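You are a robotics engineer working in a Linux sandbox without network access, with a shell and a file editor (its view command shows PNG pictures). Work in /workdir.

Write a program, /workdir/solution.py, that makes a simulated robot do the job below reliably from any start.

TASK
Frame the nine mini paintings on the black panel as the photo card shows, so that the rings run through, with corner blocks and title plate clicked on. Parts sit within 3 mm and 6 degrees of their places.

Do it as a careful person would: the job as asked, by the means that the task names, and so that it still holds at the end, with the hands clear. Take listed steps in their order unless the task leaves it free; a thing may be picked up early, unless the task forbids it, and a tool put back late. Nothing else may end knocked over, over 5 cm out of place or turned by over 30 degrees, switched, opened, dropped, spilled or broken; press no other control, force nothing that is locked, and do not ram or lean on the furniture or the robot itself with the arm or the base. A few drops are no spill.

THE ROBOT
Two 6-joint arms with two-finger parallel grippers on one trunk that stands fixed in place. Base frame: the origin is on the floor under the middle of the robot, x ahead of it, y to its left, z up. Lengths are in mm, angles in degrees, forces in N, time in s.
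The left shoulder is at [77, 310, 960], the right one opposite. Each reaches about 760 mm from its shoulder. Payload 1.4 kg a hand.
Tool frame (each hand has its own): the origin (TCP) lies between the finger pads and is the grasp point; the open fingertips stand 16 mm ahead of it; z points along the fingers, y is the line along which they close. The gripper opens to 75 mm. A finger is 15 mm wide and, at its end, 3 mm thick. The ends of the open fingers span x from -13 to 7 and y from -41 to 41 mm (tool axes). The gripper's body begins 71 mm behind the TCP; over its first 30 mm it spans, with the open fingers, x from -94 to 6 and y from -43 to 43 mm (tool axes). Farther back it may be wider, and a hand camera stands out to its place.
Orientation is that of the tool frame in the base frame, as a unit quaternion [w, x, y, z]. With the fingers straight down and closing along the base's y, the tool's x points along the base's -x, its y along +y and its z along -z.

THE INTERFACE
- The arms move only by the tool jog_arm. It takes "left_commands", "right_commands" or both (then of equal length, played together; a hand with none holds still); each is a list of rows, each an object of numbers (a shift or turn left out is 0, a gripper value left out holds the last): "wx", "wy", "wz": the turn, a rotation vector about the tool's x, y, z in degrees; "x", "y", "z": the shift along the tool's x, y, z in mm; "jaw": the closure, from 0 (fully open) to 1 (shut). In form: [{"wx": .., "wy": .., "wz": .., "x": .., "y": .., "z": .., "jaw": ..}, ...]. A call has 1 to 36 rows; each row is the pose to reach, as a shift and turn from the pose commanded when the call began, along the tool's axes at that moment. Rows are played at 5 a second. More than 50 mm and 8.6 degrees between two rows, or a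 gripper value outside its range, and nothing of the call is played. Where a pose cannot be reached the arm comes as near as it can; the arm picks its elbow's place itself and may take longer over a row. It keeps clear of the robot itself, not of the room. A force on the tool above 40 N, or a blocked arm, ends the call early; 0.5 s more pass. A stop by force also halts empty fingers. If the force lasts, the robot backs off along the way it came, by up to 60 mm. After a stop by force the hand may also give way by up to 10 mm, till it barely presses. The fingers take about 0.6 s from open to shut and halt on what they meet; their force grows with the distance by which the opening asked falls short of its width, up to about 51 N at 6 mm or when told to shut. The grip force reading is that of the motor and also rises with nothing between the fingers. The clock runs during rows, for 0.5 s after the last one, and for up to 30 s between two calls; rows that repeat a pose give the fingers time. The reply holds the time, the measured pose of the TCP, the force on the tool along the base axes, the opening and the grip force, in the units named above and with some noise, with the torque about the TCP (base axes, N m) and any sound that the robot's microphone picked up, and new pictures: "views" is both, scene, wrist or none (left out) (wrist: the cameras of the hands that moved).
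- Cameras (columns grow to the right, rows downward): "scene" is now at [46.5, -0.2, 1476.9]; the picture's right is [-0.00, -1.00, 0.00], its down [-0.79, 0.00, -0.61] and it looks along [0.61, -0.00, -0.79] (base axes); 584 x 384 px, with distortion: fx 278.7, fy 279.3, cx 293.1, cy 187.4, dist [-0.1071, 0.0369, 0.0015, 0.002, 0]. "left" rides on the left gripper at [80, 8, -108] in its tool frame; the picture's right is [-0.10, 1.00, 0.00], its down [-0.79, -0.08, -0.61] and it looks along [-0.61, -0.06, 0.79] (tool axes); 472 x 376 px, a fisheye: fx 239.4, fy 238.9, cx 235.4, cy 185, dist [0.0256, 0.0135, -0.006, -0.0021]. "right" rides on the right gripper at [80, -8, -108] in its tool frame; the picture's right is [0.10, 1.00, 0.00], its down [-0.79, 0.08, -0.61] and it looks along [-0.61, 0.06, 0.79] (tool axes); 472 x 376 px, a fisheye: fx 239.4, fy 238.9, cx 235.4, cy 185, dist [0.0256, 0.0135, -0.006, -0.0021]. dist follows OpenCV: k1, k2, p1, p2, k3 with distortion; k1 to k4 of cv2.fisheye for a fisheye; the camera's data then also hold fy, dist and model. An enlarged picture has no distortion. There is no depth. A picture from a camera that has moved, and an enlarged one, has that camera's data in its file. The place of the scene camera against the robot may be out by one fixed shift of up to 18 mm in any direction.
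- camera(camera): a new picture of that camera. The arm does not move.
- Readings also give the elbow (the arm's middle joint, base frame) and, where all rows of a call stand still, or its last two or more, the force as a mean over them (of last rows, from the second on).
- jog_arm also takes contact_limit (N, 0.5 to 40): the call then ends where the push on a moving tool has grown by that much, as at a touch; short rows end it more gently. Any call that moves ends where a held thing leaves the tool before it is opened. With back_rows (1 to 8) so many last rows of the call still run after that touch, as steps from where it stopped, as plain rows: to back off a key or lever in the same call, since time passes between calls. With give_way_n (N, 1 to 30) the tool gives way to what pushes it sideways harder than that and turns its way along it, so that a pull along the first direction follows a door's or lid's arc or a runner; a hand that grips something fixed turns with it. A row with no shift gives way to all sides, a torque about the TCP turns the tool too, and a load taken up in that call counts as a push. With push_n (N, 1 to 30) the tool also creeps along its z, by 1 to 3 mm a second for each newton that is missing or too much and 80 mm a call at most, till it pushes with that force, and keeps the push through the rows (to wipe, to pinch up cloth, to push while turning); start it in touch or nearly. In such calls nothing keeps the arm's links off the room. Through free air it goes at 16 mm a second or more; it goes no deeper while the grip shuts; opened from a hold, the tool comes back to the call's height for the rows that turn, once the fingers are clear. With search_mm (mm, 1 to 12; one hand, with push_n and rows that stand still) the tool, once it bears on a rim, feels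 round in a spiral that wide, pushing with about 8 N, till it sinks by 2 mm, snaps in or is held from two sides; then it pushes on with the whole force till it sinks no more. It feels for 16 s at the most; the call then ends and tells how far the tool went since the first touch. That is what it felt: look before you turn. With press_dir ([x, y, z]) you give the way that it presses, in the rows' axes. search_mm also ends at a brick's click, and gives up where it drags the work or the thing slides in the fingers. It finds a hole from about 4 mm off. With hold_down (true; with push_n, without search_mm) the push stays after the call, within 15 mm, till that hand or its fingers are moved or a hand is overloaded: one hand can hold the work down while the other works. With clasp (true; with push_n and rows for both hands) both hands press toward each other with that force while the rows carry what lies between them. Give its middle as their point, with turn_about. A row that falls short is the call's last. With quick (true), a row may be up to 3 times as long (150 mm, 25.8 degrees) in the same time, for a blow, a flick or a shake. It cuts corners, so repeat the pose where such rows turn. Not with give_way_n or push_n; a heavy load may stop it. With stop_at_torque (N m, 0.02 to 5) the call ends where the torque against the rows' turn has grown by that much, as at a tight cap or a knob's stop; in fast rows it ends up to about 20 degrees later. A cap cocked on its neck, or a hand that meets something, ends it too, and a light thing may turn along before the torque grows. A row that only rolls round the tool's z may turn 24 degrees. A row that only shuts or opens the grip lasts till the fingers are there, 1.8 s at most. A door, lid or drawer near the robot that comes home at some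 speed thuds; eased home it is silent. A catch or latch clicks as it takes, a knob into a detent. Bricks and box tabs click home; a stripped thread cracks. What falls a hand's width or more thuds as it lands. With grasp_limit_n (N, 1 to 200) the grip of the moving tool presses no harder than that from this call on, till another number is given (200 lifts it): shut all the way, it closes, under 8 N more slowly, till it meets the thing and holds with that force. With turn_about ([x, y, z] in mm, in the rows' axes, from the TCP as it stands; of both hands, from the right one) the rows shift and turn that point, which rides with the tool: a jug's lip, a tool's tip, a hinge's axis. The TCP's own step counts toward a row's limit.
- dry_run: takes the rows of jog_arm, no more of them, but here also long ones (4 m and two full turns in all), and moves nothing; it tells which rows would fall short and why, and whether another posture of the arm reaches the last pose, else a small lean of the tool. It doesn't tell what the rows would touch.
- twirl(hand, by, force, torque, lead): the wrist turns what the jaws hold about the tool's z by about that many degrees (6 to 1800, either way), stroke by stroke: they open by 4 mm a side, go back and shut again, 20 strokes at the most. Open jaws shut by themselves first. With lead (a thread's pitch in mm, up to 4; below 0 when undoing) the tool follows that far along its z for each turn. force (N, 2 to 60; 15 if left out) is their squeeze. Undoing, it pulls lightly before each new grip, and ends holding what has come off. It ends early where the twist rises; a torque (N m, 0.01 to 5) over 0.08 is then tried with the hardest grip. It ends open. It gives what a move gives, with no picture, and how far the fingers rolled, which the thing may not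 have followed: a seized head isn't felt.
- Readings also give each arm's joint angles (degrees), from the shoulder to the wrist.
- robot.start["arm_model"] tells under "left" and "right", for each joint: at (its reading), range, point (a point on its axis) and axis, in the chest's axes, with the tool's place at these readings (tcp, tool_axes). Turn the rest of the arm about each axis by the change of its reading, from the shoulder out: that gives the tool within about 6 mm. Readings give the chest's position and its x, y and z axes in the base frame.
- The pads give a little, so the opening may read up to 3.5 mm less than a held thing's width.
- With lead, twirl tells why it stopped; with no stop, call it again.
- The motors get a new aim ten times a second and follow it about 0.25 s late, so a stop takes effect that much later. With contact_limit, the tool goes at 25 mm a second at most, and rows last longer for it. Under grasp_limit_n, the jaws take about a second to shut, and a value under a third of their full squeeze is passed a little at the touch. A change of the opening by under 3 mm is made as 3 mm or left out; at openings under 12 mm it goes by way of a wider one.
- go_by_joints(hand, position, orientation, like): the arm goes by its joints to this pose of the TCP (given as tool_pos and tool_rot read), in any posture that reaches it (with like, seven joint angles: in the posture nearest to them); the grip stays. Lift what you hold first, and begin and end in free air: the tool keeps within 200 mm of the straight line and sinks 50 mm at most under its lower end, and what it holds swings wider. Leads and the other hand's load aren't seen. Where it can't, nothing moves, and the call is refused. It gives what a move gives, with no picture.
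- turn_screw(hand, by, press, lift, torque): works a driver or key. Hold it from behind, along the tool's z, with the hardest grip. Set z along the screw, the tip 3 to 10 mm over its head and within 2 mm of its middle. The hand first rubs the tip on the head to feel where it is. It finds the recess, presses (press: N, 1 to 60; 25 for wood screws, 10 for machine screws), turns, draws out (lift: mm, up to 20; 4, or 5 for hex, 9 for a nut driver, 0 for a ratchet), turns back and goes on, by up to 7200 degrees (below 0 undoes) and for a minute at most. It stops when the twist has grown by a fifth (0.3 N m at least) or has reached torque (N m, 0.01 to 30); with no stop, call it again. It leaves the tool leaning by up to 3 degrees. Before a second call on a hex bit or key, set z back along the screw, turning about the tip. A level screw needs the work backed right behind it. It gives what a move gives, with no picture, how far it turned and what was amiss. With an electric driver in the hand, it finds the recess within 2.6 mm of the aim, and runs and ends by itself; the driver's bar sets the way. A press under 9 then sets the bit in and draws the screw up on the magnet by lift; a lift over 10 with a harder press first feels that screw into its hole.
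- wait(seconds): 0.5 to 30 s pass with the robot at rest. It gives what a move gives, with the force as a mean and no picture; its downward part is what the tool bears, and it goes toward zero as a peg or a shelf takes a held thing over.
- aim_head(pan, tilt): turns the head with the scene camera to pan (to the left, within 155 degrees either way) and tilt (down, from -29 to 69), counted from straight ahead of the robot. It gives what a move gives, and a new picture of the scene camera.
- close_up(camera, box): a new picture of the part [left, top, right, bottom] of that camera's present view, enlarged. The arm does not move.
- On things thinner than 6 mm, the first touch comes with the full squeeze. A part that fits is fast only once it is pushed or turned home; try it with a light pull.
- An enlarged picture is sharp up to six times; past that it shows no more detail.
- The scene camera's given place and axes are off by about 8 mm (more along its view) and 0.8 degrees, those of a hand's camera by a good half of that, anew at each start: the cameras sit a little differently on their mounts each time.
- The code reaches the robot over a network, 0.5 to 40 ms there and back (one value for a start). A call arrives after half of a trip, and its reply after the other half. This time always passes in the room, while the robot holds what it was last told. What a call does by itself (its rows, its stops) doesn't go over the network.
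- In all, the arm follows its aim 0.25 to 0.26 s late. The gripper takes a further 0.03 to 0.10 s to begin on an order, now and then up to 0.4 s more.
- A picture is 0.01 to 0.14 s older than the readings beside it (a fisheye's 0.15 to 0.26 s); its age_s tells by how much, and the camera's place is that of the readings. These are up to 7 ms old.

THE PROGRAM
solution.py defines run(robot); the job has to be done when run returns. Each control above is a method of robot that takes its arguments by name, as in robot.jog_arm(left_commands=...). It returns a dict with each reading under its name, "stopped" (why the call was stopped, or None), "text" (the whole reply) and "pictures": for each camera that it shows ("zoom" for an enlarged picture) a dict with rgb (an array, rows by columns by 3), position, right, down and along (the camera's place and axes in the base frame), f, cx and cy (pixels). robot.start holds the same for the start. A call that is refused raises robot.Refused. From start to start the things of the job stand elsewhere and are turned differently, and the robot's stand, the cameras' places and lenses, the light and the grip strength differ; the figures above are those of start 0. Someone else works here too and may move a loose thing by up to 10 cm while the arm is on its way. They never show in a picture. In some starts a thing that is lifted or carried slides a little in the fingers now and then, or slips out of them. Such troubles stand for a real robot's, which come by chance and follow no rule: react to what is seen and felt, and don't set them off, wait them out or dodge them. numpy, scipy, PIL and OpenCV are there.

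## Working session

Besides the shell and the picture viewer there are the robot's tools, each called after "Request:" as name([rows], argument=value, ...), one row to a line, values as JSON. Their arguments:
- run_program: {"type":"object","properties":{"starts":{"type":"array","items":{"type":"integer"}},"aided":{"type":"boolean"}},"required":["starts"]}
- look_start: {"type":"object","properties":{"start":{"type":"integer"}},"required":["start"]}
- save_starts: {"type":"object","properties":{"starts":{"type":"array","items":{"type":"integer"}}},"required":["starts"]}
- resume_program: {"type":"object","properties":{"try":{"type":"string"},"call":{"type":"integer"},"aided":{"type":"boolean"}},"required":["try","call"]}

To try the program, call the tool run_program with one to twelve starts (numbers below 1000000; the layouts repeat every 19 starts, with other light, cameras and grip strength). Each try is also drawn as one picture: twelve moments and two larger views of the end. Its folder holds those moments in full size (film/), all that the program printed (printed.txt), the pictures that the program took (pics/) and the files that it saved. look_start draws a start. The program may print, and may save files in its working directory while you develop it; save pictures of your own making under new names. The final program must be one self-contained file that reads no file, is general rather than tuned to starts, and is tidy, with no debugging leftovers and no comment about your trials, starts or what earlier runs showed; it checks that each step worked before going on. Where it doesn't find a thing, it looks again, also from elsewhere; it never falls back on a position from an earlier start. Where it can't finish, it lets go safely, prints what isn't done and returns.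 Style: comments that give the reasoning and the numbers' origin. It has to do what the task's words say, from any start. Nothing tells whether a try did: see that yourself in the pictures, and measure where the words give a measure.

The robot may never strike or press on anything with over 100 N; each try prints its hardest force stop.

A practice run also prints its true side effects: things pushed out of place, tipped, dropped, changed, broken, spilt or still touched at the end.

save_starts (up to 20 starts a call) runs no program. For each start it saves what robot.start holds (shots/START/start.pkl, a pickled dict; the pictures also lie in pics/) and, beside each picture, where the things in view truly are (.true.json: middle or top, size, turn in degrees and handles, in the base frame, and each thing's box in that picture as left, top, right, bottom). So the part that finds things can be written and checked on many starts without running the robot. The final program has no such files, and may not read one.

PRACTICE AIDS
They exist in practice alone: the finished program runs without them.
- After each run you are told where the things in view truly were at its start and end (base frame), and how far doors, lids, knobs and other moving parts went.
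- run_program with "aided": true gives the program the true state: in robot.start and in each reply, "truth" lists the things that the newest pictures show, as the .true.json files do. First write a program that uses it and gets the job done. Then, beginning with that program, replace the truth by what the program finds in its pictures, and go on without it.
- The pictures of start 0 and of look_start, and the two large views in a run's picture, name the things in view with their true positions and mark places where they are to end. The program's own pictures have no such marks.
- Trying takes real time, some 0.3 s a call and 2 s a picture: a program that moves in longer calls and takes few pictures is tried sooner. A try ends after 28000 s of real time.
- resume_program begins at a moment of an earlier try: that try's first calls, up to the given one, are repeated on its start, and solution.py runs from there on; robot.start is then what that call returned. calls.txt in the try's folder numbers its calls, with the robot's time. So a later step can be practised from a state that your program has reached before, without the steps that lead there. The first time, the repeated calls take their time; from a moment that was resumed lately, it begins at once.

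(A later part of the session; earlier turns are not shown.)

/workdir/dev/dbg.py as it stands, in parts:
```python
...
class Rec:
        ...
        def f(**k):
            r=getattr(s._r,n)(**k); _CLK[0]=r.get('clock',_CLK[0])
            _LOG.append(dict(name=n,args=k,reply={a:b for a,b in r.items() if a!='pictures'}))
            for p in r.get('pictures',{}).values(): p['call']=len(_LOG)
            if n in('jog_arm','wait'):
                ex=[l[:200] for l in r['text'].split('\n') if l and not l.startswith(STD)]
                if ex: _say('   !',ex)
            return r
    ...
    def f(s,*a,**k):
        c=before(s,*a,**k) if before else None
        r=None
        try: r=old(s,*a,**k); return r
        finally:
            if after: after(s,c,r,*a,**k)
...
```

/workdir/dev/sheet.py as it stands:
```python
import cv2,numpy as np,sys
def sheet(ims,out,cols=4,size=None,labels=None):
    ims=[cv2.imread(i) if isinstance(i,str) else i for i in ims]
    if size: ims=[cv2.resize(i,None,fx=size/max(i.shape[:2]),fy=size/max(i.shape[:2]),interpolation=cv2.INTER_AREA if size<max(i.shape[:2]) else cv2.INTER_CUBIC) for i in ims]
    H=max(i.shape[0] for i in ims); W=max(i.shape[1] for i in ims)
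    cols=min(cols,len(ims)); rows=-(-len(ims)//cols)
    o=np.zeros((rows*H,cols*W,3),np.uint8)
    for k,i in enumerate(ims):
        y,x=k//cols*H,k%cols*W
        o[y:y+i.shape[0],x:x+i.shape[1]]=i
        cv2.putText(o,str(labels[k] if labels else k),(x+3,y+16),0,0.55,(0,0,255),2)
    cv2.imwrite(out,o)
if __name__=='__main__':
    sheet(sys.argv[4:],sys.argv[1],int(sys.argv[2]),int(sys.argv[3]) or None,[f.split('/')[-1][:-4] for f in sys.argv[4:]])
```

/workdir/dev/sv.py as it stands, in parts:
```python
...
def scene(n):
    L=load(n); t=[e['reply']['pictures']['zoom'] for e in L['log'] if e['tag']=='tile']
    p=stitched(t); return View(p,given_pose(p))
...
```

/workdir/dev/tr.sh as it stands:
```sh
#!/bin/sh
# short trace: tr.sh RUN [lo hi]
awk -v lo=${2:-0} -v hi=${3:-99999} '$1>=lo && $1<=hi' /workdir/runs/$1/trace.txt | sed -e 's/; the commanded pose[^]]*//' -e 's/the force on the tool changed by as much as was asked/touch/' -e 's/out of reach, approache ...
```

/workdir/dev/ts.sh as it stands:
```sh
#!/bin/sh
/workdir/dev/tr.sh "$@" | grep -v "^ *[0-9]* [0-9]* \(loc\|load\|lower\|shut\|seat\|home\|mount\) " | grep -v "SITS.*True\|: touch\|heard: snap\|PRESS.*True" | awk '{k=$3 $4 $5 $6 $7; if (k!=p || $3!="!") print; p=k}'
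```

View /workdir/view/a.jpg

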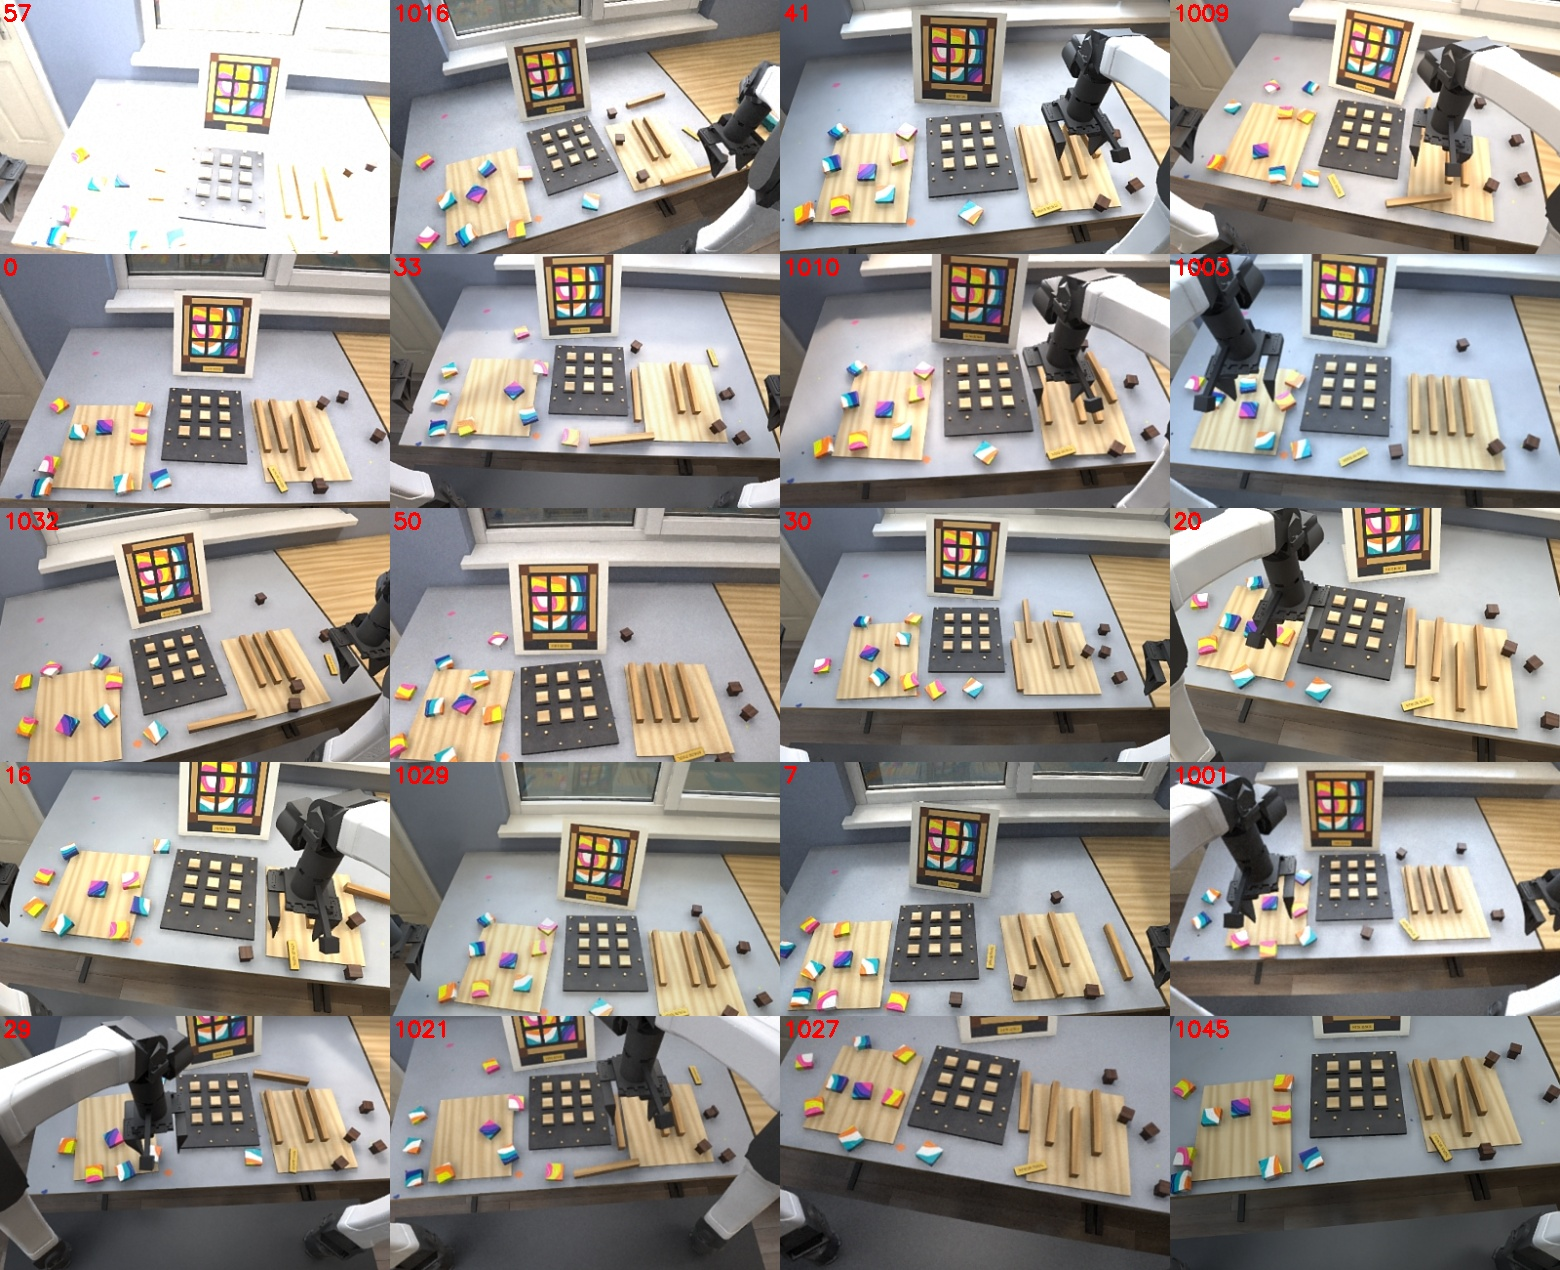

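```bash
cd /workdir/dev; python3 - <<'E'
import glob,cv2,numpy as np
for r in('017_start42','017_start46','017_start57'):
    print(r,[(f[-13:-10],int(cv2.imread(f).mean()),int(np.percentile(cv2.imread(f).mean(2),90))) for f in sorted(glob.glob('../runs/%s/pics/*scene.png'%r))][:8])
E
W=150 ./tr.sh 017_start42 553 562; W=150 ./ts.sh 017_start46 | cut -c1-140; python3 sheet.py ../view/a.jpg 4 390 ../runs/017_start42/ov/055[4-9]*.jpg ../runs/017_start42/ov/056[01]*.jpg ../runs/017_start42/ov/0272*.jpg ../runs/017_start42/ov/0752*.jpg
```

```text
017_start42 [('000', 128, 230), ('004', 137, 226), ('011', 133, 228), ('018', 138, 224), ('025', 138, 224), ('331', 139, 232), ('644', 137, 236), ('689', 141, 233)]
017_start46 [('000', 113, 204), ('004', 124, 203), ('011', 124, 203), ('964', 124, 213), ('975', 128, 212)]
017_start57 [('000', 223, 255), ('004', 221, 255), ('011', 217, 255), ('018', 219, 255)]
 553 642 loc panel s0.69 n616/1 arm [-0.6 0.1 -0.9 0.2 -0.1 -0.2] thing [ 0.2 -0. 0. -0. 0. 0.1]
 553 642 SITS painting 5 True s0.84 n91/3 0.84[ 0.7 -0.4 -0.5 -0.1 -1.3 -0.3] 0.76[ 0.5 -0.4 -0.3 0.3 -0.4 -0.5] 0.29[ 0.9 1.3 7.4 -0.1 -0.6 1.8]
 553 642 STEP painting 2 [469.4 92.5 754.4] right cost 7.2 lean 25 seat None [ 435. -650. 754.4]
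 557 656 loc pain s0.66 n57/16 arm [ 1. 0.6 -0.2 0. -0.1 -0.1] thing [-3.2 -2.2 1.2 -3. 1.6 2.5]
 558 658 ! ["right hand REACH: row 3 (row 3: the arm can't take that pose from this posture; short by 2.0 mm and 8.0 degrees)"]
 560 658 loc pain s0.88 n47/16 arm [ 1.8 3.3 0.9 0.2 -0.1 0. ] thing [ -6.4 -13.2 -1.7 -5.1 -0.8 -0.6]
 561 660 ! ["right hand REACH: row 2 (row 2: the arm can't take that pose from this posture; short by 5.0 mm and 5.0 degrees)", 'stops so far: 1, the 
 561 660 TROUBLE stopped in row 2 (right hand): the force on the tool passed its limit at 40 N (the readings are from after the stop)
 562 667 ! ['stops so far: 1, the hardest at 40 N']
 11 7 holes -0.10
 11 7 holes -0.21
 11 7 holes -0.20
 11 7 identify changed title plate
 11 7 survey 18 panel [569.1 71.9 768.6] -179.0 edge [304.2 69.6 757. ]
 30 37 STEP title plate [377.5 -22.1 757. ] left cost 2.3 lean 15 seat 0 [ 0. -145. 0.]
 62 77 STEP rail [ 580.5 -150.8 766. ] right cost 2.4 lean 15 seat 3 [111. -0. 0.]
 99 115 STEP rail [ 522. -253.5 766. ] right cost 3.3 lean 20 seat 0 [ 0. 111. 0.]
 126 144 STEP corner block [ 359.8 -410.9 757. ] right cost 0.1 lean 0 seat 0 [111. 111. 0.]
 165 186 STEP rail [ 523.2 -203.5 766. ] right cost 8.8 lean 0 seat None [ 435. -160. 766.]
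 183 210 STEP rail [ 435. -160. 766.] left cost 4.6 lean 20 seat 2 [ -0. -111. 0.]
 215 248 STEP corner block [ 599.3 -425. 757. ] right cost 7.2 lean 20 seat None [ 365. -125. 766.]
 234 277 STEP corner block [ 365. -125. 766.] left cost 0.6 lean -10 seat 3 [ 111. -111. 0.]
 278 326 STEP painting 2 [357.8 201.2 757. ] left cost 4.0 lean 0 seat None [435. 470. 766.]
 296 349 SLIDE left [568.9 73.6 768.6] to [410. 72.3 768.6]
 326 382 holes -0.21
 326 382 survey 18 panel [414.3 72.9 768.6] -179.0 edge [304.2 69.6 757. ]
 326 382 STEP painting 2 [434.6 472.4 766. ] left cost 1.2 lean 0 seat 1 [ 0. 64. 7.5]
 356 418 STEP painting 9 [497.5 343.7 766. ] left cost 1.2 lean 0 seat 8 [ 64. -64. 7.5]
 389 453 STEP painting 7 [368.7 592.9 757. ] left cost 1.2 lean 0 seat 6 [-64. -64. 7.5]
 419 486 STEP painting 8 [403.8 400.7 766. ] left cost 1.2 lean 0 seat 7 [ 0. -64. 7.5]
 449 515 STEP painting 6 [422.5 331.1 766. ] left cost 1.2 lean 0 seat 5 [64. 0. 7.5]
 473 542 STEP painting 3 [565. 411.3 766. ] left cost 3.3 lean 5 seat 2 [64. 64. 7.5]
 508 580 STEP painting 1 [594.2 497.6 766. ] left cost 4.2 lean 25 seat 0 [-64. 64. 7.5]
 535 612 STEP rail [ 525.5 -103.5 766. ] right cost 6.0 lean 25 seat 1 [-111. 0. 0.]
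 566 651 STEP corner block [ 566.1 -297.8 766. ] right cost 1.2 lean 15 seat 1 [-111. 111. 0.]
 604 690 STEP painting 4 [662.2 283.1 762.2] left cost 8.7 lean 45 seat None [435. 330. 766.]
 622 720 STEP painting 4 [435. 330. 766.] left cost 1.2 lean 0 seat 3 [-64. 0. 7.5]
 646 750 STEP painting 5 [601.4 604.5 757. ] left cost 9.8 lean 45 seat None [435. 330. 766.]
 649 760 identify changed painting 2
 649 760 STEP painting 2 [602.4 608.1 757.2] left cost 9.8 lean 45 seat None [ 435. -230. 766.]
 652 764 identify changed painting 5
 652 764 STEP painting 5 [602.1 608.7 757.3] left cost 9.8 lean 45 seat None [435. 330. 766.]
 669 789 STEP painting 5 [435. 330. 766.] left cost 1.2 lean 0 seat 4 [0. 0. 7.5]
 683 806 TROUBLE the panel is not where it was
 697 824 survey 17 panel [414.5 72.7 768.7] -178.9 edge [304.2 69.6 757. ]
 697 824 STEP painting 5 [435.1 327.5 766. ] left cost 3.0 lean 15 seat 4 [0. 0. 7.5]
 711 846 TROUBLE the panel is not where it was
 725 865 survey 17 panel [414.5 72.7 768.7] -178.9 edge [304.2 69.6 757. ]
 725 865 STEP painting 5 [435. 330.7 766. ] left cost 4.2 lean -5 seat 4 [0. 0. 7.5]
 739 887 TROUBLE the panel is not where it was
 753 905 survey 17 panel [414.5 72.7 768.7] -178.9 edge [304.2 69.6 757. ]
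 753 905 STEP painting 5 [434.6 330.4 766. ] left cost 5.9 lean 15 seat 4 [0. 0. 7.5]
 767 928 TROUBLE the panel is not where it was
 782 948 survey 17 panel [414.5 72.7 768.7] -178.9 edge [304.2 69.6 757. ]
 782 948 STEP painting 5 [435.1 330.4 766. ] left cost 6.9 lean -15 seat 4 [0. 0. 7.5]
 796 970 TROUBLE the panel is not where it was
 810 991 survey 17 panel [414.4 72.7 768.7] -178.9 edge [304.2 69.6 757. ]
 810 991 STEP painting 5 [435.2 331.5 766. ] left cost 4.7 lean 0 seat 4 [0. 0. 7.5]
 843 1029 STEP corner block [ 376.6 -301.9 766. ] right cost 5.9 lean 0 seat None [ 400. -125. 766.]
 861 1058 STEP corner block [ 400. -125. 766.] left cost 1.3 lean -15 seat 2 [-111. -111. 0.]
 906 1109 survey 17 panel [414.5 72.7 768.7] -178.9 edge [304.2 69.6 757. ]
 913 1112 survey 18 panel [414.6 73.5 768.7] -178.9 edge [304.2 69.6 757. ]
 913 1112 REVISIT painting 2 1
 924 1128 survey 18 panel [414.5 72.7 768.7] -178.9 edge [304.2 69.6 757. ]
 924 1128 END
```

View /workdir/view/a.jpg

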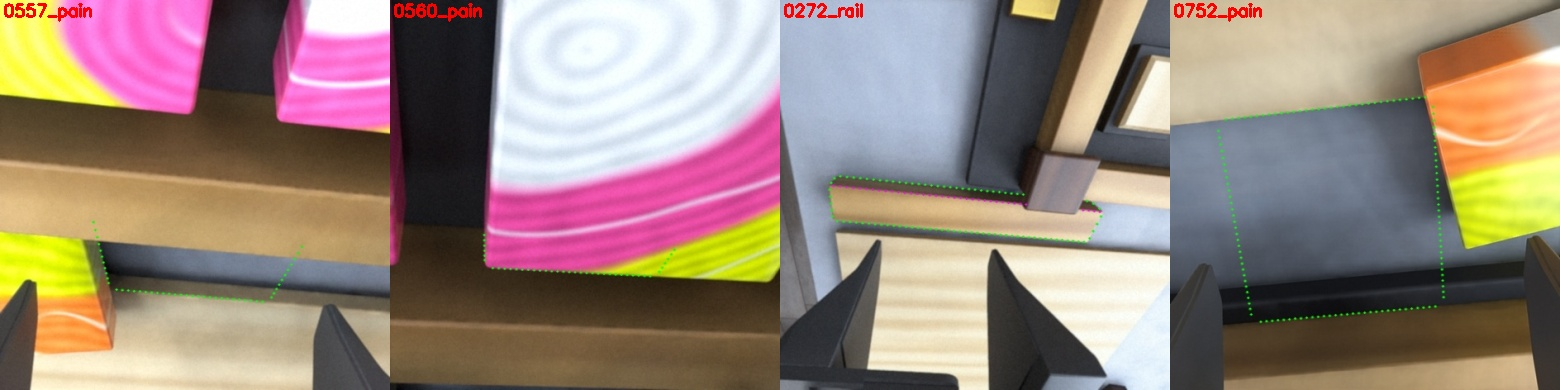

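```bash
cd /workdir; ls; wc -l src/*.py; cat build.sh; ls runs dev
```

```text
build.sh
dev
pics
runs
shots
solution.py
src
start0
view
   260 src/10_geometry.py
   154 src/15_models.py
   236 src/20_vision.py
   286 src/30_arm.py
    83 src/40_card.py
   429 src/45_bench.py
   347 src/50_plan.py
    56 src/55_head.py
   449 src/60_hands.py
   171 src/70_job.py
  2471 total
#!/bin/sh
# ./build.sh      -> final solution.py ; ./build.sh dbg -> with tracing
cd /workdir
python3 - "$@" <<'P'
import glob,sys
s='\n\n'.join(open(f).read().strip('\n')+'\n' for f in sorted(glob.glob('src/*.py')))
if len(sys.argv)>1:
    s+='\n\nimport time,pickle\n'+open('dev/dbg.py').read()
    for f in sys.argv[2:]: s+='\n'+open(f).read()
open('solution.py','w').write(s)
P
dev:
__pycache__
a1.py
a2.py
a3.py
a4.py
a5.py
a6.py
a7.py
b1.py
b2.py
b3.py
base.py
benches.pkl
c1.py
c2.py
c3.py
c4.py
c5.py
dbg.py
dims.py
e1.py
e2.py
e3.py
ed.py
exp.py
h1.py
h2.py
h3.py
h4.py
h5.py
holds.pkl
l1.py
lib.py
m1.py
m2.pkl
m2.py
m3.py
m4.py
m5.py
m6.py
m7.py
m8.py
m9.py
p1.py
p2.py
p3.py
plates.pkl
plates2.pkl
r1.py
r2.py
s1.py
s2.py
sheet.py
src_bak_017
sv.py
t1.py
t2.py
t3.py
t4.py
t5.py
tr.sh
ts.sh
v1.py
v2.py
v3.py
x1.py
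x2.py

runs:
002_start1
003_start0
004_start0
005_start0
006_start0
007_start19
007_start20
007_start21
007_start22
007_start23
007_start24
007_start25
007_start26
007_start27
007_start28
008_start29
008_start30
008_start31
008_start32
008_start33
008_start34
008_start35
008_start36
008_start37
009_start41
010_start41
011_start41
012_start41
013_start38
013_start40
014_start38
015_start40
016_start39
016_start47
016_start50
016_start52
017_start42
017_start44
017_start46
017_start48
017_start49
017_start57
```

```bash
cd /workdir; cat src/10_geometry.py src/15_models.py
```

```text
import contextlib
import functools
import itertools
import math

import cv2
import numpy as np
from scipy.optimize import linear_sum_assignment, linprog
from scipy.spatial.transform import Rotation

# ----------------------------------------------------------------------------
# Rigid motions. Poses are 4 x 4 matrices, lengths mm, angles degrees.
# ----------------------------------------------------------------------------

X_AXIS, Y_AXIS, Z_AXIS = np.eye(3)


def pose(rotation=None, position=(0, 0, 0)):
    result = np.eye(4)
    if rotation is not None:
        result[:3, :3] = rotation
    result[:3, 3] = position
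    return result


def inverse(frame):
    back = frame[:3, :3].T
    return pose(back, -back @ frame[:3, 3])


def rotation(vector):
    return cv2.Rodrigues(np.radians(np.asarray(vector, float)))[0]


def rotation_vector(matrix):
    return np.degrees(Rotation.from_matrix(matrix[:3, :3]).as_rotvec())


def shift(x=0.0, y=0.0, z=0.0):
    return pose(None, (x, y, z))


def turn(x=0.0, y=0.0, z=0.0):
    return pose(rotation((x, y, z)))


def turn_about(vector, pivot):
    matrix = rotation(vector)
    return pose(matrix, pivot - matrix @ pivot)


def transform(frame, points):
    """Points in a frame's axes as points outside it; a stack of frames gives a stack of results."""
    if frame.ndim > 2:
        return points @ np.swapaxes(frame[..., :3, :3], -1, -2) + frame[..., None, :3, 3]
    return np.asarray(points, float) @ frame[:3, :3].T + frame[:3, 3]


def length(vector):
    return float(np.linalg.norm(vector))


def unit(vectors):
    return vectors / np.maximum(np.linalg.norm(vectors, axis=-1, keepdims=True), 1e-9)


def angle_between(a, b):
    return math.degrees(math.acos(np.clip(unit(a) @ unit(b), -1, 1)))


def turn_onto(a, b):
    """Rotation vector of the shortest turn from direction a to direction b."""
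    return unit(np.cross(a, b)) * angle_between(a, b)


def apart(a, b):
    """Distance and angle between two poses."""
    cosine = (np.trace(a[:3, :3].T @ b[:3, :3]) - 1) / 2
    return length(a[:3, 3] - b[:3, 3]), math.degrees(math.acos(np.clip(cosine, -1, 1)))


def blend(a, b, share):
    vector = rotation_vector(a[:3, :3].T @ b[:3, :3])
    return pose(a[:3, :3] @ rotation(share * vector), a[:3, 3] + share * (b[:3, 3] - a[:3, 3]))


def heading(direction):
    return math.degrees(math.atan2(direction[1], direction[0]))


# ----------------------------------------------------------------------------
# Shapes: unions of convex solids. One model serves to find a thing's edges in
# a picture, to tell what hides what, and to keep the hands clear of things.
# ----------------------------------------------------------------------------

def rectangle(x, y, z, centre=(0, 0)):
    return np.array([[centre[0] + sx * x / 2, centre[1] + sy * y / 2, z]
                     for sx, sy in ((-1, -1), (1, -1), (1, 1), (-1, 1))])


def circle(diameter, z, centre=(0, 0), corners=12):
    angles = np.arange(corners) * 2 * np.pi / corners
    # The polygon is drawn to the circle's area, so that it is not seen smaller.
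    radius = diameter / 2 / math.sqrt(np.sinc(2 / corners))
    return np.column_stack([centre[0] + radius * np.cos(angles),
                            centre[1] + radius * np.sin(angles), np.full(corners, z)])


class Solid:
    """A convex solid through a stack of like polygons, grown by `rounding`.

    `weight` and `creases` tell how much its outline and its inner edges count in
    a fit; `seams` names the polygons where it only joins another solid.
    """

    def __init__(self, rings, rounding=0.0, creases=0.5, weight=1.0, seams=()):
        self.rings, self.seams, self.corners = rings, seams, np.vstack(rings)
        self.rounding, self.creases, self.weight = rounding, creases, weight
        n, top = len(rings[0]), len(rings) - 1
        faces = [list(range(n)), list(range(top * n, top * n + n))]
        faces += [[k * n + i, k * n + (i + 1) % n, (k + 1) * n + (i + 1) % n, (k + 1) * n + i]
                  for k in range(top) for i in range(n)]
        self.middle = self.corners.mean(axis=0)
        self.radius = np.linalg.norm(self.corners - self.middle, axis=1).max() + rounding
        planes, sides = [], {}
        for index, face in enumerate(faces):
            points = self.corners[face]
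            normal = unit(np.cross(points, np.roll(points, -1, axis=0)).sum(axis=0))
            if normal @ (points[0] - self.middle) < 0:
                normal = -normal
            planes.append([*normal, (points @ normal).max() + rounding])
            for a, b in zip(face, face[1:] + face[:1]):
                sides.setdefault((min(a, b), max(a, b)), []).append(index)
        self.planes = np.array(planes)
        self.edges = np.array([[*ends, *both] for ends, both in sides.items()
                               if ends[0] // n != ends[1] // n or ends[0] // n not in seams])
        self.centres = np.array([self.corners[face].mean(axis=0) for face in faces])

    def breadths(self):
        """How far the two faces at each edge reach from it."""
        starts, ends = self.corners[self.edges[:, 0]], self.corners[self.edges[:, 1]]
        offsets = self.centres[self.edges[:, 2:]] - starts[:, None]
        return 2 * np.linalg.norm(np.cross(offsets, unit(ends - starts)[:, None]), axis=2)

    def distance(self, points):
        """Lower bound of the distance to the solid; below zero inside it."""
        return (points @ self.planes[:, :3].T - self.planes[:, 3]).max(axis=1)

    def crossed(self, eye, points, margin):
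        """Which lines of sight from the eye to the points run through the solid."""
        ahead = (points - eye) @ self.planes[:, :3].T
        room = self.planes[:, 3] + margin - self.planes[:, :3] @ eye
        share = room / np.where(np.abs(ahead) < 1e-9, 1e-9, ahead)
        enter = np.where(ahead <= -1e-9, share, 0).max(axis=1)
        leave = np.where(ahead > -1e-9, share, 1).min(axis=1)
        return enter < leave

    def moved(self, frame, weight):
        return Solid([transform(frame, ring) for ring in self.rings], self.rounding, self.creases, weight, self.seams)

    def hull(self):
        """Corners of the solid with its rounding."""
        return self.corners + self.rounding * np.sign(self.corners - self.middle)


def block(x, y, bottom, top, centre=(0, 0), rounding=0.0, **style):
    x, y = x - 2 * rounding, y - 2 * rounding
    return Solid([rectangle(x, y, bottom + rounding, centre), rectangle(x, y, top - rounding, centre)],
                 rounding, **style)


class Shape:
    """Solids that belong together.

    `lengthwise` is the weight of the edges along x: lowered, a long thing's ends still
    count. The edges of a `yellow` thing count only where yellow ends; those of a `plain`
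    one show no better than creases where its own colour is behind them.
    """

    def __init__(self, *solids, lengthwise=1.0, yellow=False, plain=False):
        self.solids, self.yellow, self.plain = solids, yellow, plain
        self.corners = np.vstack([s.hull() for s in solids])
        self.middles = np.array([s.middle for s in solids])
        self.radii = np.array([s.radius for s in solids])
        self.ends = np.vstack([s.corners[s.edges[:, :2]] for s in solids])
        self.sides = np.vstack([s.planes[s.edges[:, 2:]] for s in solids])
        self.breadths = np.vstack([s.breadths() for s in solids])
        self.owners = np.repeat(np.arange(len(solids)), [len(s.edges) for s in solids])
        self.style = np.array([[s.rounding, s.creases, s.weight] for s in solids])[self.owners]
        self.style[np.abs(unit(self.ends[:, 1] - self.ends[:, 0])[:, 0]) > 0.9, 2] *= lengthwise

    def distance(self, points, beyond=30.0):
        """Distance of each point to the shape, cut off at `beyond`."""
        result = np.full(len(points), beyond)
        low, high = points.min(axis=0), points.max(axis=0)
        gaps = np.linalg.norm(self.middles - np.clip(self.middles, low, high), axis=1) - self.radii
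        for index in np.flatnonzero(gaps < beyond):
            result = np.minimum(result, self.solids[index].distance(points))
        return result

    def hides(self, eye, points, margin, owners=None):
        """Which points the shape hides from the eye. No solid hides the points that it owns."""
        result = np.zeros(len(points), bool)
        rays, offsets = unit(points - eye), self.middles - eye
        miss = (offsets ** 2).sum(axis=1) - np.maximum(rays @ offsets.T, 0) ** 2
        near = miss < (self.radii + 2 * abs(margin)) ** 2
        if owners is not None:
            near[np.arange(len(points)), owners] = False
        for index in np.flatnonzero(near.any(axis=0)):
            some = np.flatnonzero(near[:, index])
            result[some] |= self.solids[index].crossed(eye, points[some], margin)
        return result

    def skin(self, spacing):
        """Points along all edges."""
        points = []
        for solid in self.solids:
            for a, b in solid.hull()[solid.edges[:, :2]]:
                points.append(np.linspace(a, b, math.ceil(length(b - a) / spacing) + 1))
        return np.unique(np.vstack(points).round(3), axis=0)

    def edges_seen(self, eye, spacing):
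        """Points on the edges that face the eye, `spacing` radians apart.

        Gives the points, the edges' directions, their weights, whether they
        belong to a solid's outline, and the direction out of that solid.
        """
        middles = self.ends.mean(axis=1)
        sight = unit(eye - middles)
        facing = np.einsum('ijk,ik->ij', self.sides[:, :, :3], sight)
        outline = (facing > 0).sum(axis=1) == 1
        # A crease is only told from the outline while both of its faces are some way from
        # edge-on or look a few pixels wide, and only shows where they meet at a good angle.
        ranges = np.linalg.norm(eye - middles, axis=1)
        wide = (facing > 0.12) | (facing * self.breadths > 0.5 * spacing * ranges[:, None])
        bend = (self.sides[:, 0, :3] * self.sides[:, 1, :3]).sum(axis=1)
        crease = wide.all(axis=1) & (bend < 0.9) & (self.style[:, 1] > 0)
        keep = np.flatnonzero((outline | crease) & (self.style[:, 2] > 0))
        spans = self.ends[keep, 1] - self.ends[keep, 0]
        seen = np.linalg.norm(np.cross(spans, sight[keep]), axis=1) / ranges[keep]
        counts = np.clip(np.round(seen / spacing), seen > spacing / 5, 80).astype(int)
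        which = np.repeat(np.arange(len(keep)), counts)
        shares = (np.arange(len(which)) - np.repeat(np.cumsum(counts) - counts, counts) + 0.5) / counts[which]
        edge = keep[which]
        points = self.ends[edge, 0] + shares[:, None] * spans[which]
        along = unit(spans[which])
        between = unit(self.sides[edge, :, :3].sum(axis=1))
        across = unit(np.cross(along, eye - points))
        across *= np.sign((across * between).sum(axis=1, keepdims=True) + 1e-9)
        rim = outline[edge]
        points += self.style[edge, :1] * np.where(rim[:, None], across, between)
        if self.plain:
            rim = rim & ~self.hides(eye, points + 0.3 * across + 100 * unit(points - eye), 0.0, self.owners[edge])
        weights = self.style[edge, 2] * np.where(rim, 1, self.style[edge, 1])
        free = np.ones(len(points), bool)
        if len(self.solids) > 1:
            free = ~self.hides(eye, points + 0.3 * across + 0.6 * unit(eye - points), 0.0, self.owners[edge])
        return points[free], along[free], weights[free], rim[free], across[free]


# ----------------------------------------------------------------------------
# The kit's dimensions, measured on close-ups. A part's origin is the middle of
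# its underside; the panel's is on its face under the middle pad, with x to the
# right and y to the top of the picture as the card shows it.
# ----------------------------------------------------------------------------

PANEL_THICKNESS = 11.6
BOARD_THICKNESS = 9.0
PITCH = 64.0            # between the pads
PLINTH_TOP = 7.5        # a painting rests here
BOSS_TOP = 16.4
FRAME_LINE = 111.0      # from the middle to the rails and corner blocks
RAIL_PEGS = 60.0
PEG_TOP = 11.6
PLATE_LINE = -145.0
PLATE_PEGS = 25.0
PLATE_PEG_TOP = 7.0
CELLS = [(column, row) for row in (1, 0, -1) for column in (-1, 0, 1)]


def peg(centre, diameter, top):
    return Solid([circle(diameter, 0, centre), circle(diameter, top - 1.2, centre),
                  circle(diameter - 2.4, top, centre)], creases=0)


def panel_shape():
    solids = [block(256, 288, -PANEL_THICKNESS, 0, (0, -16), rounding=0.8)]
    for cell in CELLS:
        centre = np.array(cell) * PITCH
        solids.append(block(41.4, 41.4, 0, PLINTH_TOP, centre))
        solids.append(Solid([rectangle(32.8, 32.8, PLINTH_TOP, centre), rectangle(32.8, 32.8, 14, centre),
                             rectangle(29, 29, BOSS_TOP, centre)], creases=0.3))
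    for a, b in itertools.product((-1, 1), repeat=2):
        for x, y in ((FRAME_LINE, FRAME_LINE), (RAIL_PEGS, FRAME_LINE), (FRAME_LINE, RAIL_PEGS)):
            solids.append(peg((a * x, b * y), 7.5, PEG_TOP))
    solids += [peg((a * PLATE_PEGS, PLATE_LINE), 5.5, PLATE_PEG_TOP) for a in (-1, 1)]
    return Shape(*solids)


PANEL = panel_shape()
BOARD = Shape(block(260, 300, 0, BOARD_THICKNESS))


class Kind:
    """A kind of part.

    `same` is the turn about its upright axis after which it fits its seat again;
    `entry` how high the boss or peg stands over that seat. `lyings` are the other
    ways in which it can lie; `drops` the ways to let go of it and how it then lies.
    """

    def __init__(self, name, shape, seats, same, entry, squeeze, clicks=False, lyings=(), drops=()):
        self.name, self.shape, self.seats, self.same = name, shape, seats, same
        self.entry, self.squeeze, self.clicks = entry, squeeze, clicks
        self.size = np.ptp(shape.corners, axis=0)
        self.middle = np.array([0, 0, self.size[2] / 2])
        self.skin = shape.skin(4.0)
        self.lyings = [turn(x=angle) for angle in (0, *lyings)]
        self.drops = [(turn(x=held), turn(x=rest)) for held, rest in ((0, 0), *drops)]


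PAINTING = Kind('painting', Shape(block(50, 50, 0, 16, rounding=1.5, creases=0.4)),
                [shift(PITCH * column, PITCH * row, PLINTH_TOP) for column, row in CELLS],
                same=360, entry=BOSS_TOP - PLINTH_TOP, squeeze=25)
# A rail, 20 wide and 26 high, falls back on its foot from a lean of under atan(20 / 26) = 38 degrees.
RAIL = Kind('rail', Shape(block(195, 20, 0, 26, rounding=0.8), lengthwise=0.3),
            [turn(z=90 * k) @ shift(y=FRAME_LINE) for k in range(4)],
            same=180, entry=PEG_TOP, squeeze=40, lyings=[90], drops=[(29, 0), (90, 90), (130, 90)])
# On its side a corner block rests on the edges of its cap and of its stem, 8 degrees off level.
CORNER = Kind('corner block', Shape(block(26, 26, 0, 27, seams=(1,)),
                                    block(34, 34, 26.5, 35, rounding=2.0, creases=0.2), plain=True),
              [turn(z=90 * k) @ shift(FRAME_LINE, FRAME_LINE) for k in range(4)],
              same=90, entry=PEG_TOP, squeeze=30, clicks=True, lyings=[82, 180], drops=[(82, 82)])
# The title plate is a slab of brass on a dark base. Its label and its gleams make edges 2 mm
# inside its outline, so only that outline counts.
PLATE = Kind('title plate', Shape(block(80, 22, 0, 7.5, weight=0), block(80, 22, 7.5, 12, rounding=0.6, creases=0),
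                                  lengthwise=0.6, yellow=True),
             [shift(y=PLATE_LINE)], same=360, entry=PLATE_PEG_TOP, squeeze=30, clicks=True)
KINDS = (PAINTING, PLATE, CORNER, RAIL)

HOLES = Shape(*(Solid([circle(9, z, (x, 0)) for z in (-0.1, 0.1)], creases=0) for x in (-RAIL_PEGS, RAIL_PEGS)))
# The points of a part that have to meet the pegs or the boss.
ENTRIES = {PAINTING: rectangle(33, 33, 0), RAIL: np.outer((-RAIL_PEGS, RAIL_PEGS), X_AXIS),
           CORNER: rectangle(20, 20, 0), PLATE: np.outer((-PLATE_PEGS, PLATE_PEGS), X_AXIS)}


class Part:
    """One part, and what is known of it."""

    def __init__(self, kind, frame, cell=None):
        self.kind, self.shape, self.pose = kind, kind.shape, frame
        self.cell = cell        # a painting's place on the card
        self.grip = None        # the arm and the grasp, while it is held
        self.seat = None        # the seat that it is on
        self.home = False       # a hand's camera has seen it sit right there
        self.clicked = False
        self.looks = 0          # how often a hand has looked at it on its seat

    def middle(self):
        return transform(self.pose, self.kind.middle)

    def __str__(self):
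        return self.kind.name if self.cell is None else f'{self.kind.name} {self.cell + 1}'


# ----------------------------------------------------------------------------
# The gripper in its tool frame, from its data sheet and from pictures of it.
# ----------------------------------------------------------------------------

FULL_OPENING = 75.0
FINGER_TIP = 16.0
FINGER_FRONT = 5.5      # the fingers' straight edge, which faces the camera
# Sections of a finger: z, its back edge in x, its thickness.
FINGER = [(-66, -100, 34), (-44, -54, 21), (-28, -37, 14.1), (-12.2, -28, 7.5), (FINGER_TIP, -7.5, 2.9)]


def slab(x0, x1, y0, y1, z):
    return rectangle(x1 - x0, abs(y1 - y0), z, ((x0 + x1) / 2, (y0 + y1) / 2))


def finger_solids(opening):
    solids = []
    for side in (-1, 1):
        rings = [slab(back, FINGER_FRONT, side * opening / 2, side * (opening / 2 + thick), z)
                 for z, back, thick in FINGER]
        solids += [Solid(rings[0:2], weight=0), Solid(rings[1:3], weight=0),
                   Solid(rings[2:4], creases=0, seams=(0, 1)), Solid(rings[3:5], creases=0, seams=(0,))]
    return solids


def gripper_shape(opening):
    """The fingers and the carriage behind them: what a hand's camera sees of it."""
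    return Shape(*finger_solids(opening), block(114, max(opening + 76, 100), -104, -66, (-45, 0), weight=0))


def gripper_points(opening):
    """Points on the gripper, its camera and the wrist, dense at the fingertips."""
    heights, backs, thicks = np.array(FINGER).T
    points = []
    for z in (16, 12, 8, 3, -3, -10, -18, -28, -40, -53, -66):
        back, thick = np.interp(z, heights, backs), np.interp(z, heights, thicks) + 1
        for x in np.linspace(back, FINGER_FRONT + 1, 4 if z > 0 else 6):
            points += [(x, side * (opening / 2 + y), z) for side in (-1, 1) for y in (0, thick)]
    half = max(opening / 2 + 38, 46)
    points += itertools.product(np.linspace(-102, 10, 6), np.linspace(-half, half, 7), (-68, -100))
    for z, radius in ((-135, 32), (-170, 34), (-205, 45), (-245, 45)):
        points += list(circle(2 * radius, z, (-44.5, 0), 8))
    # The camera is a 28 mm cube behind its lens, leaning by 38 degrees, on a stalk.
    cube = np.array(list(itertools.product((-14, 0, 14), (-22, 0, 22), (-14, 14))))
    points += list(transform(shift(90, 0, -122) @ turn(y=-38), cube))
    points += [(x, 0, -122) for x in (10, 35, 60)]
    return np.array(points, float)
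```

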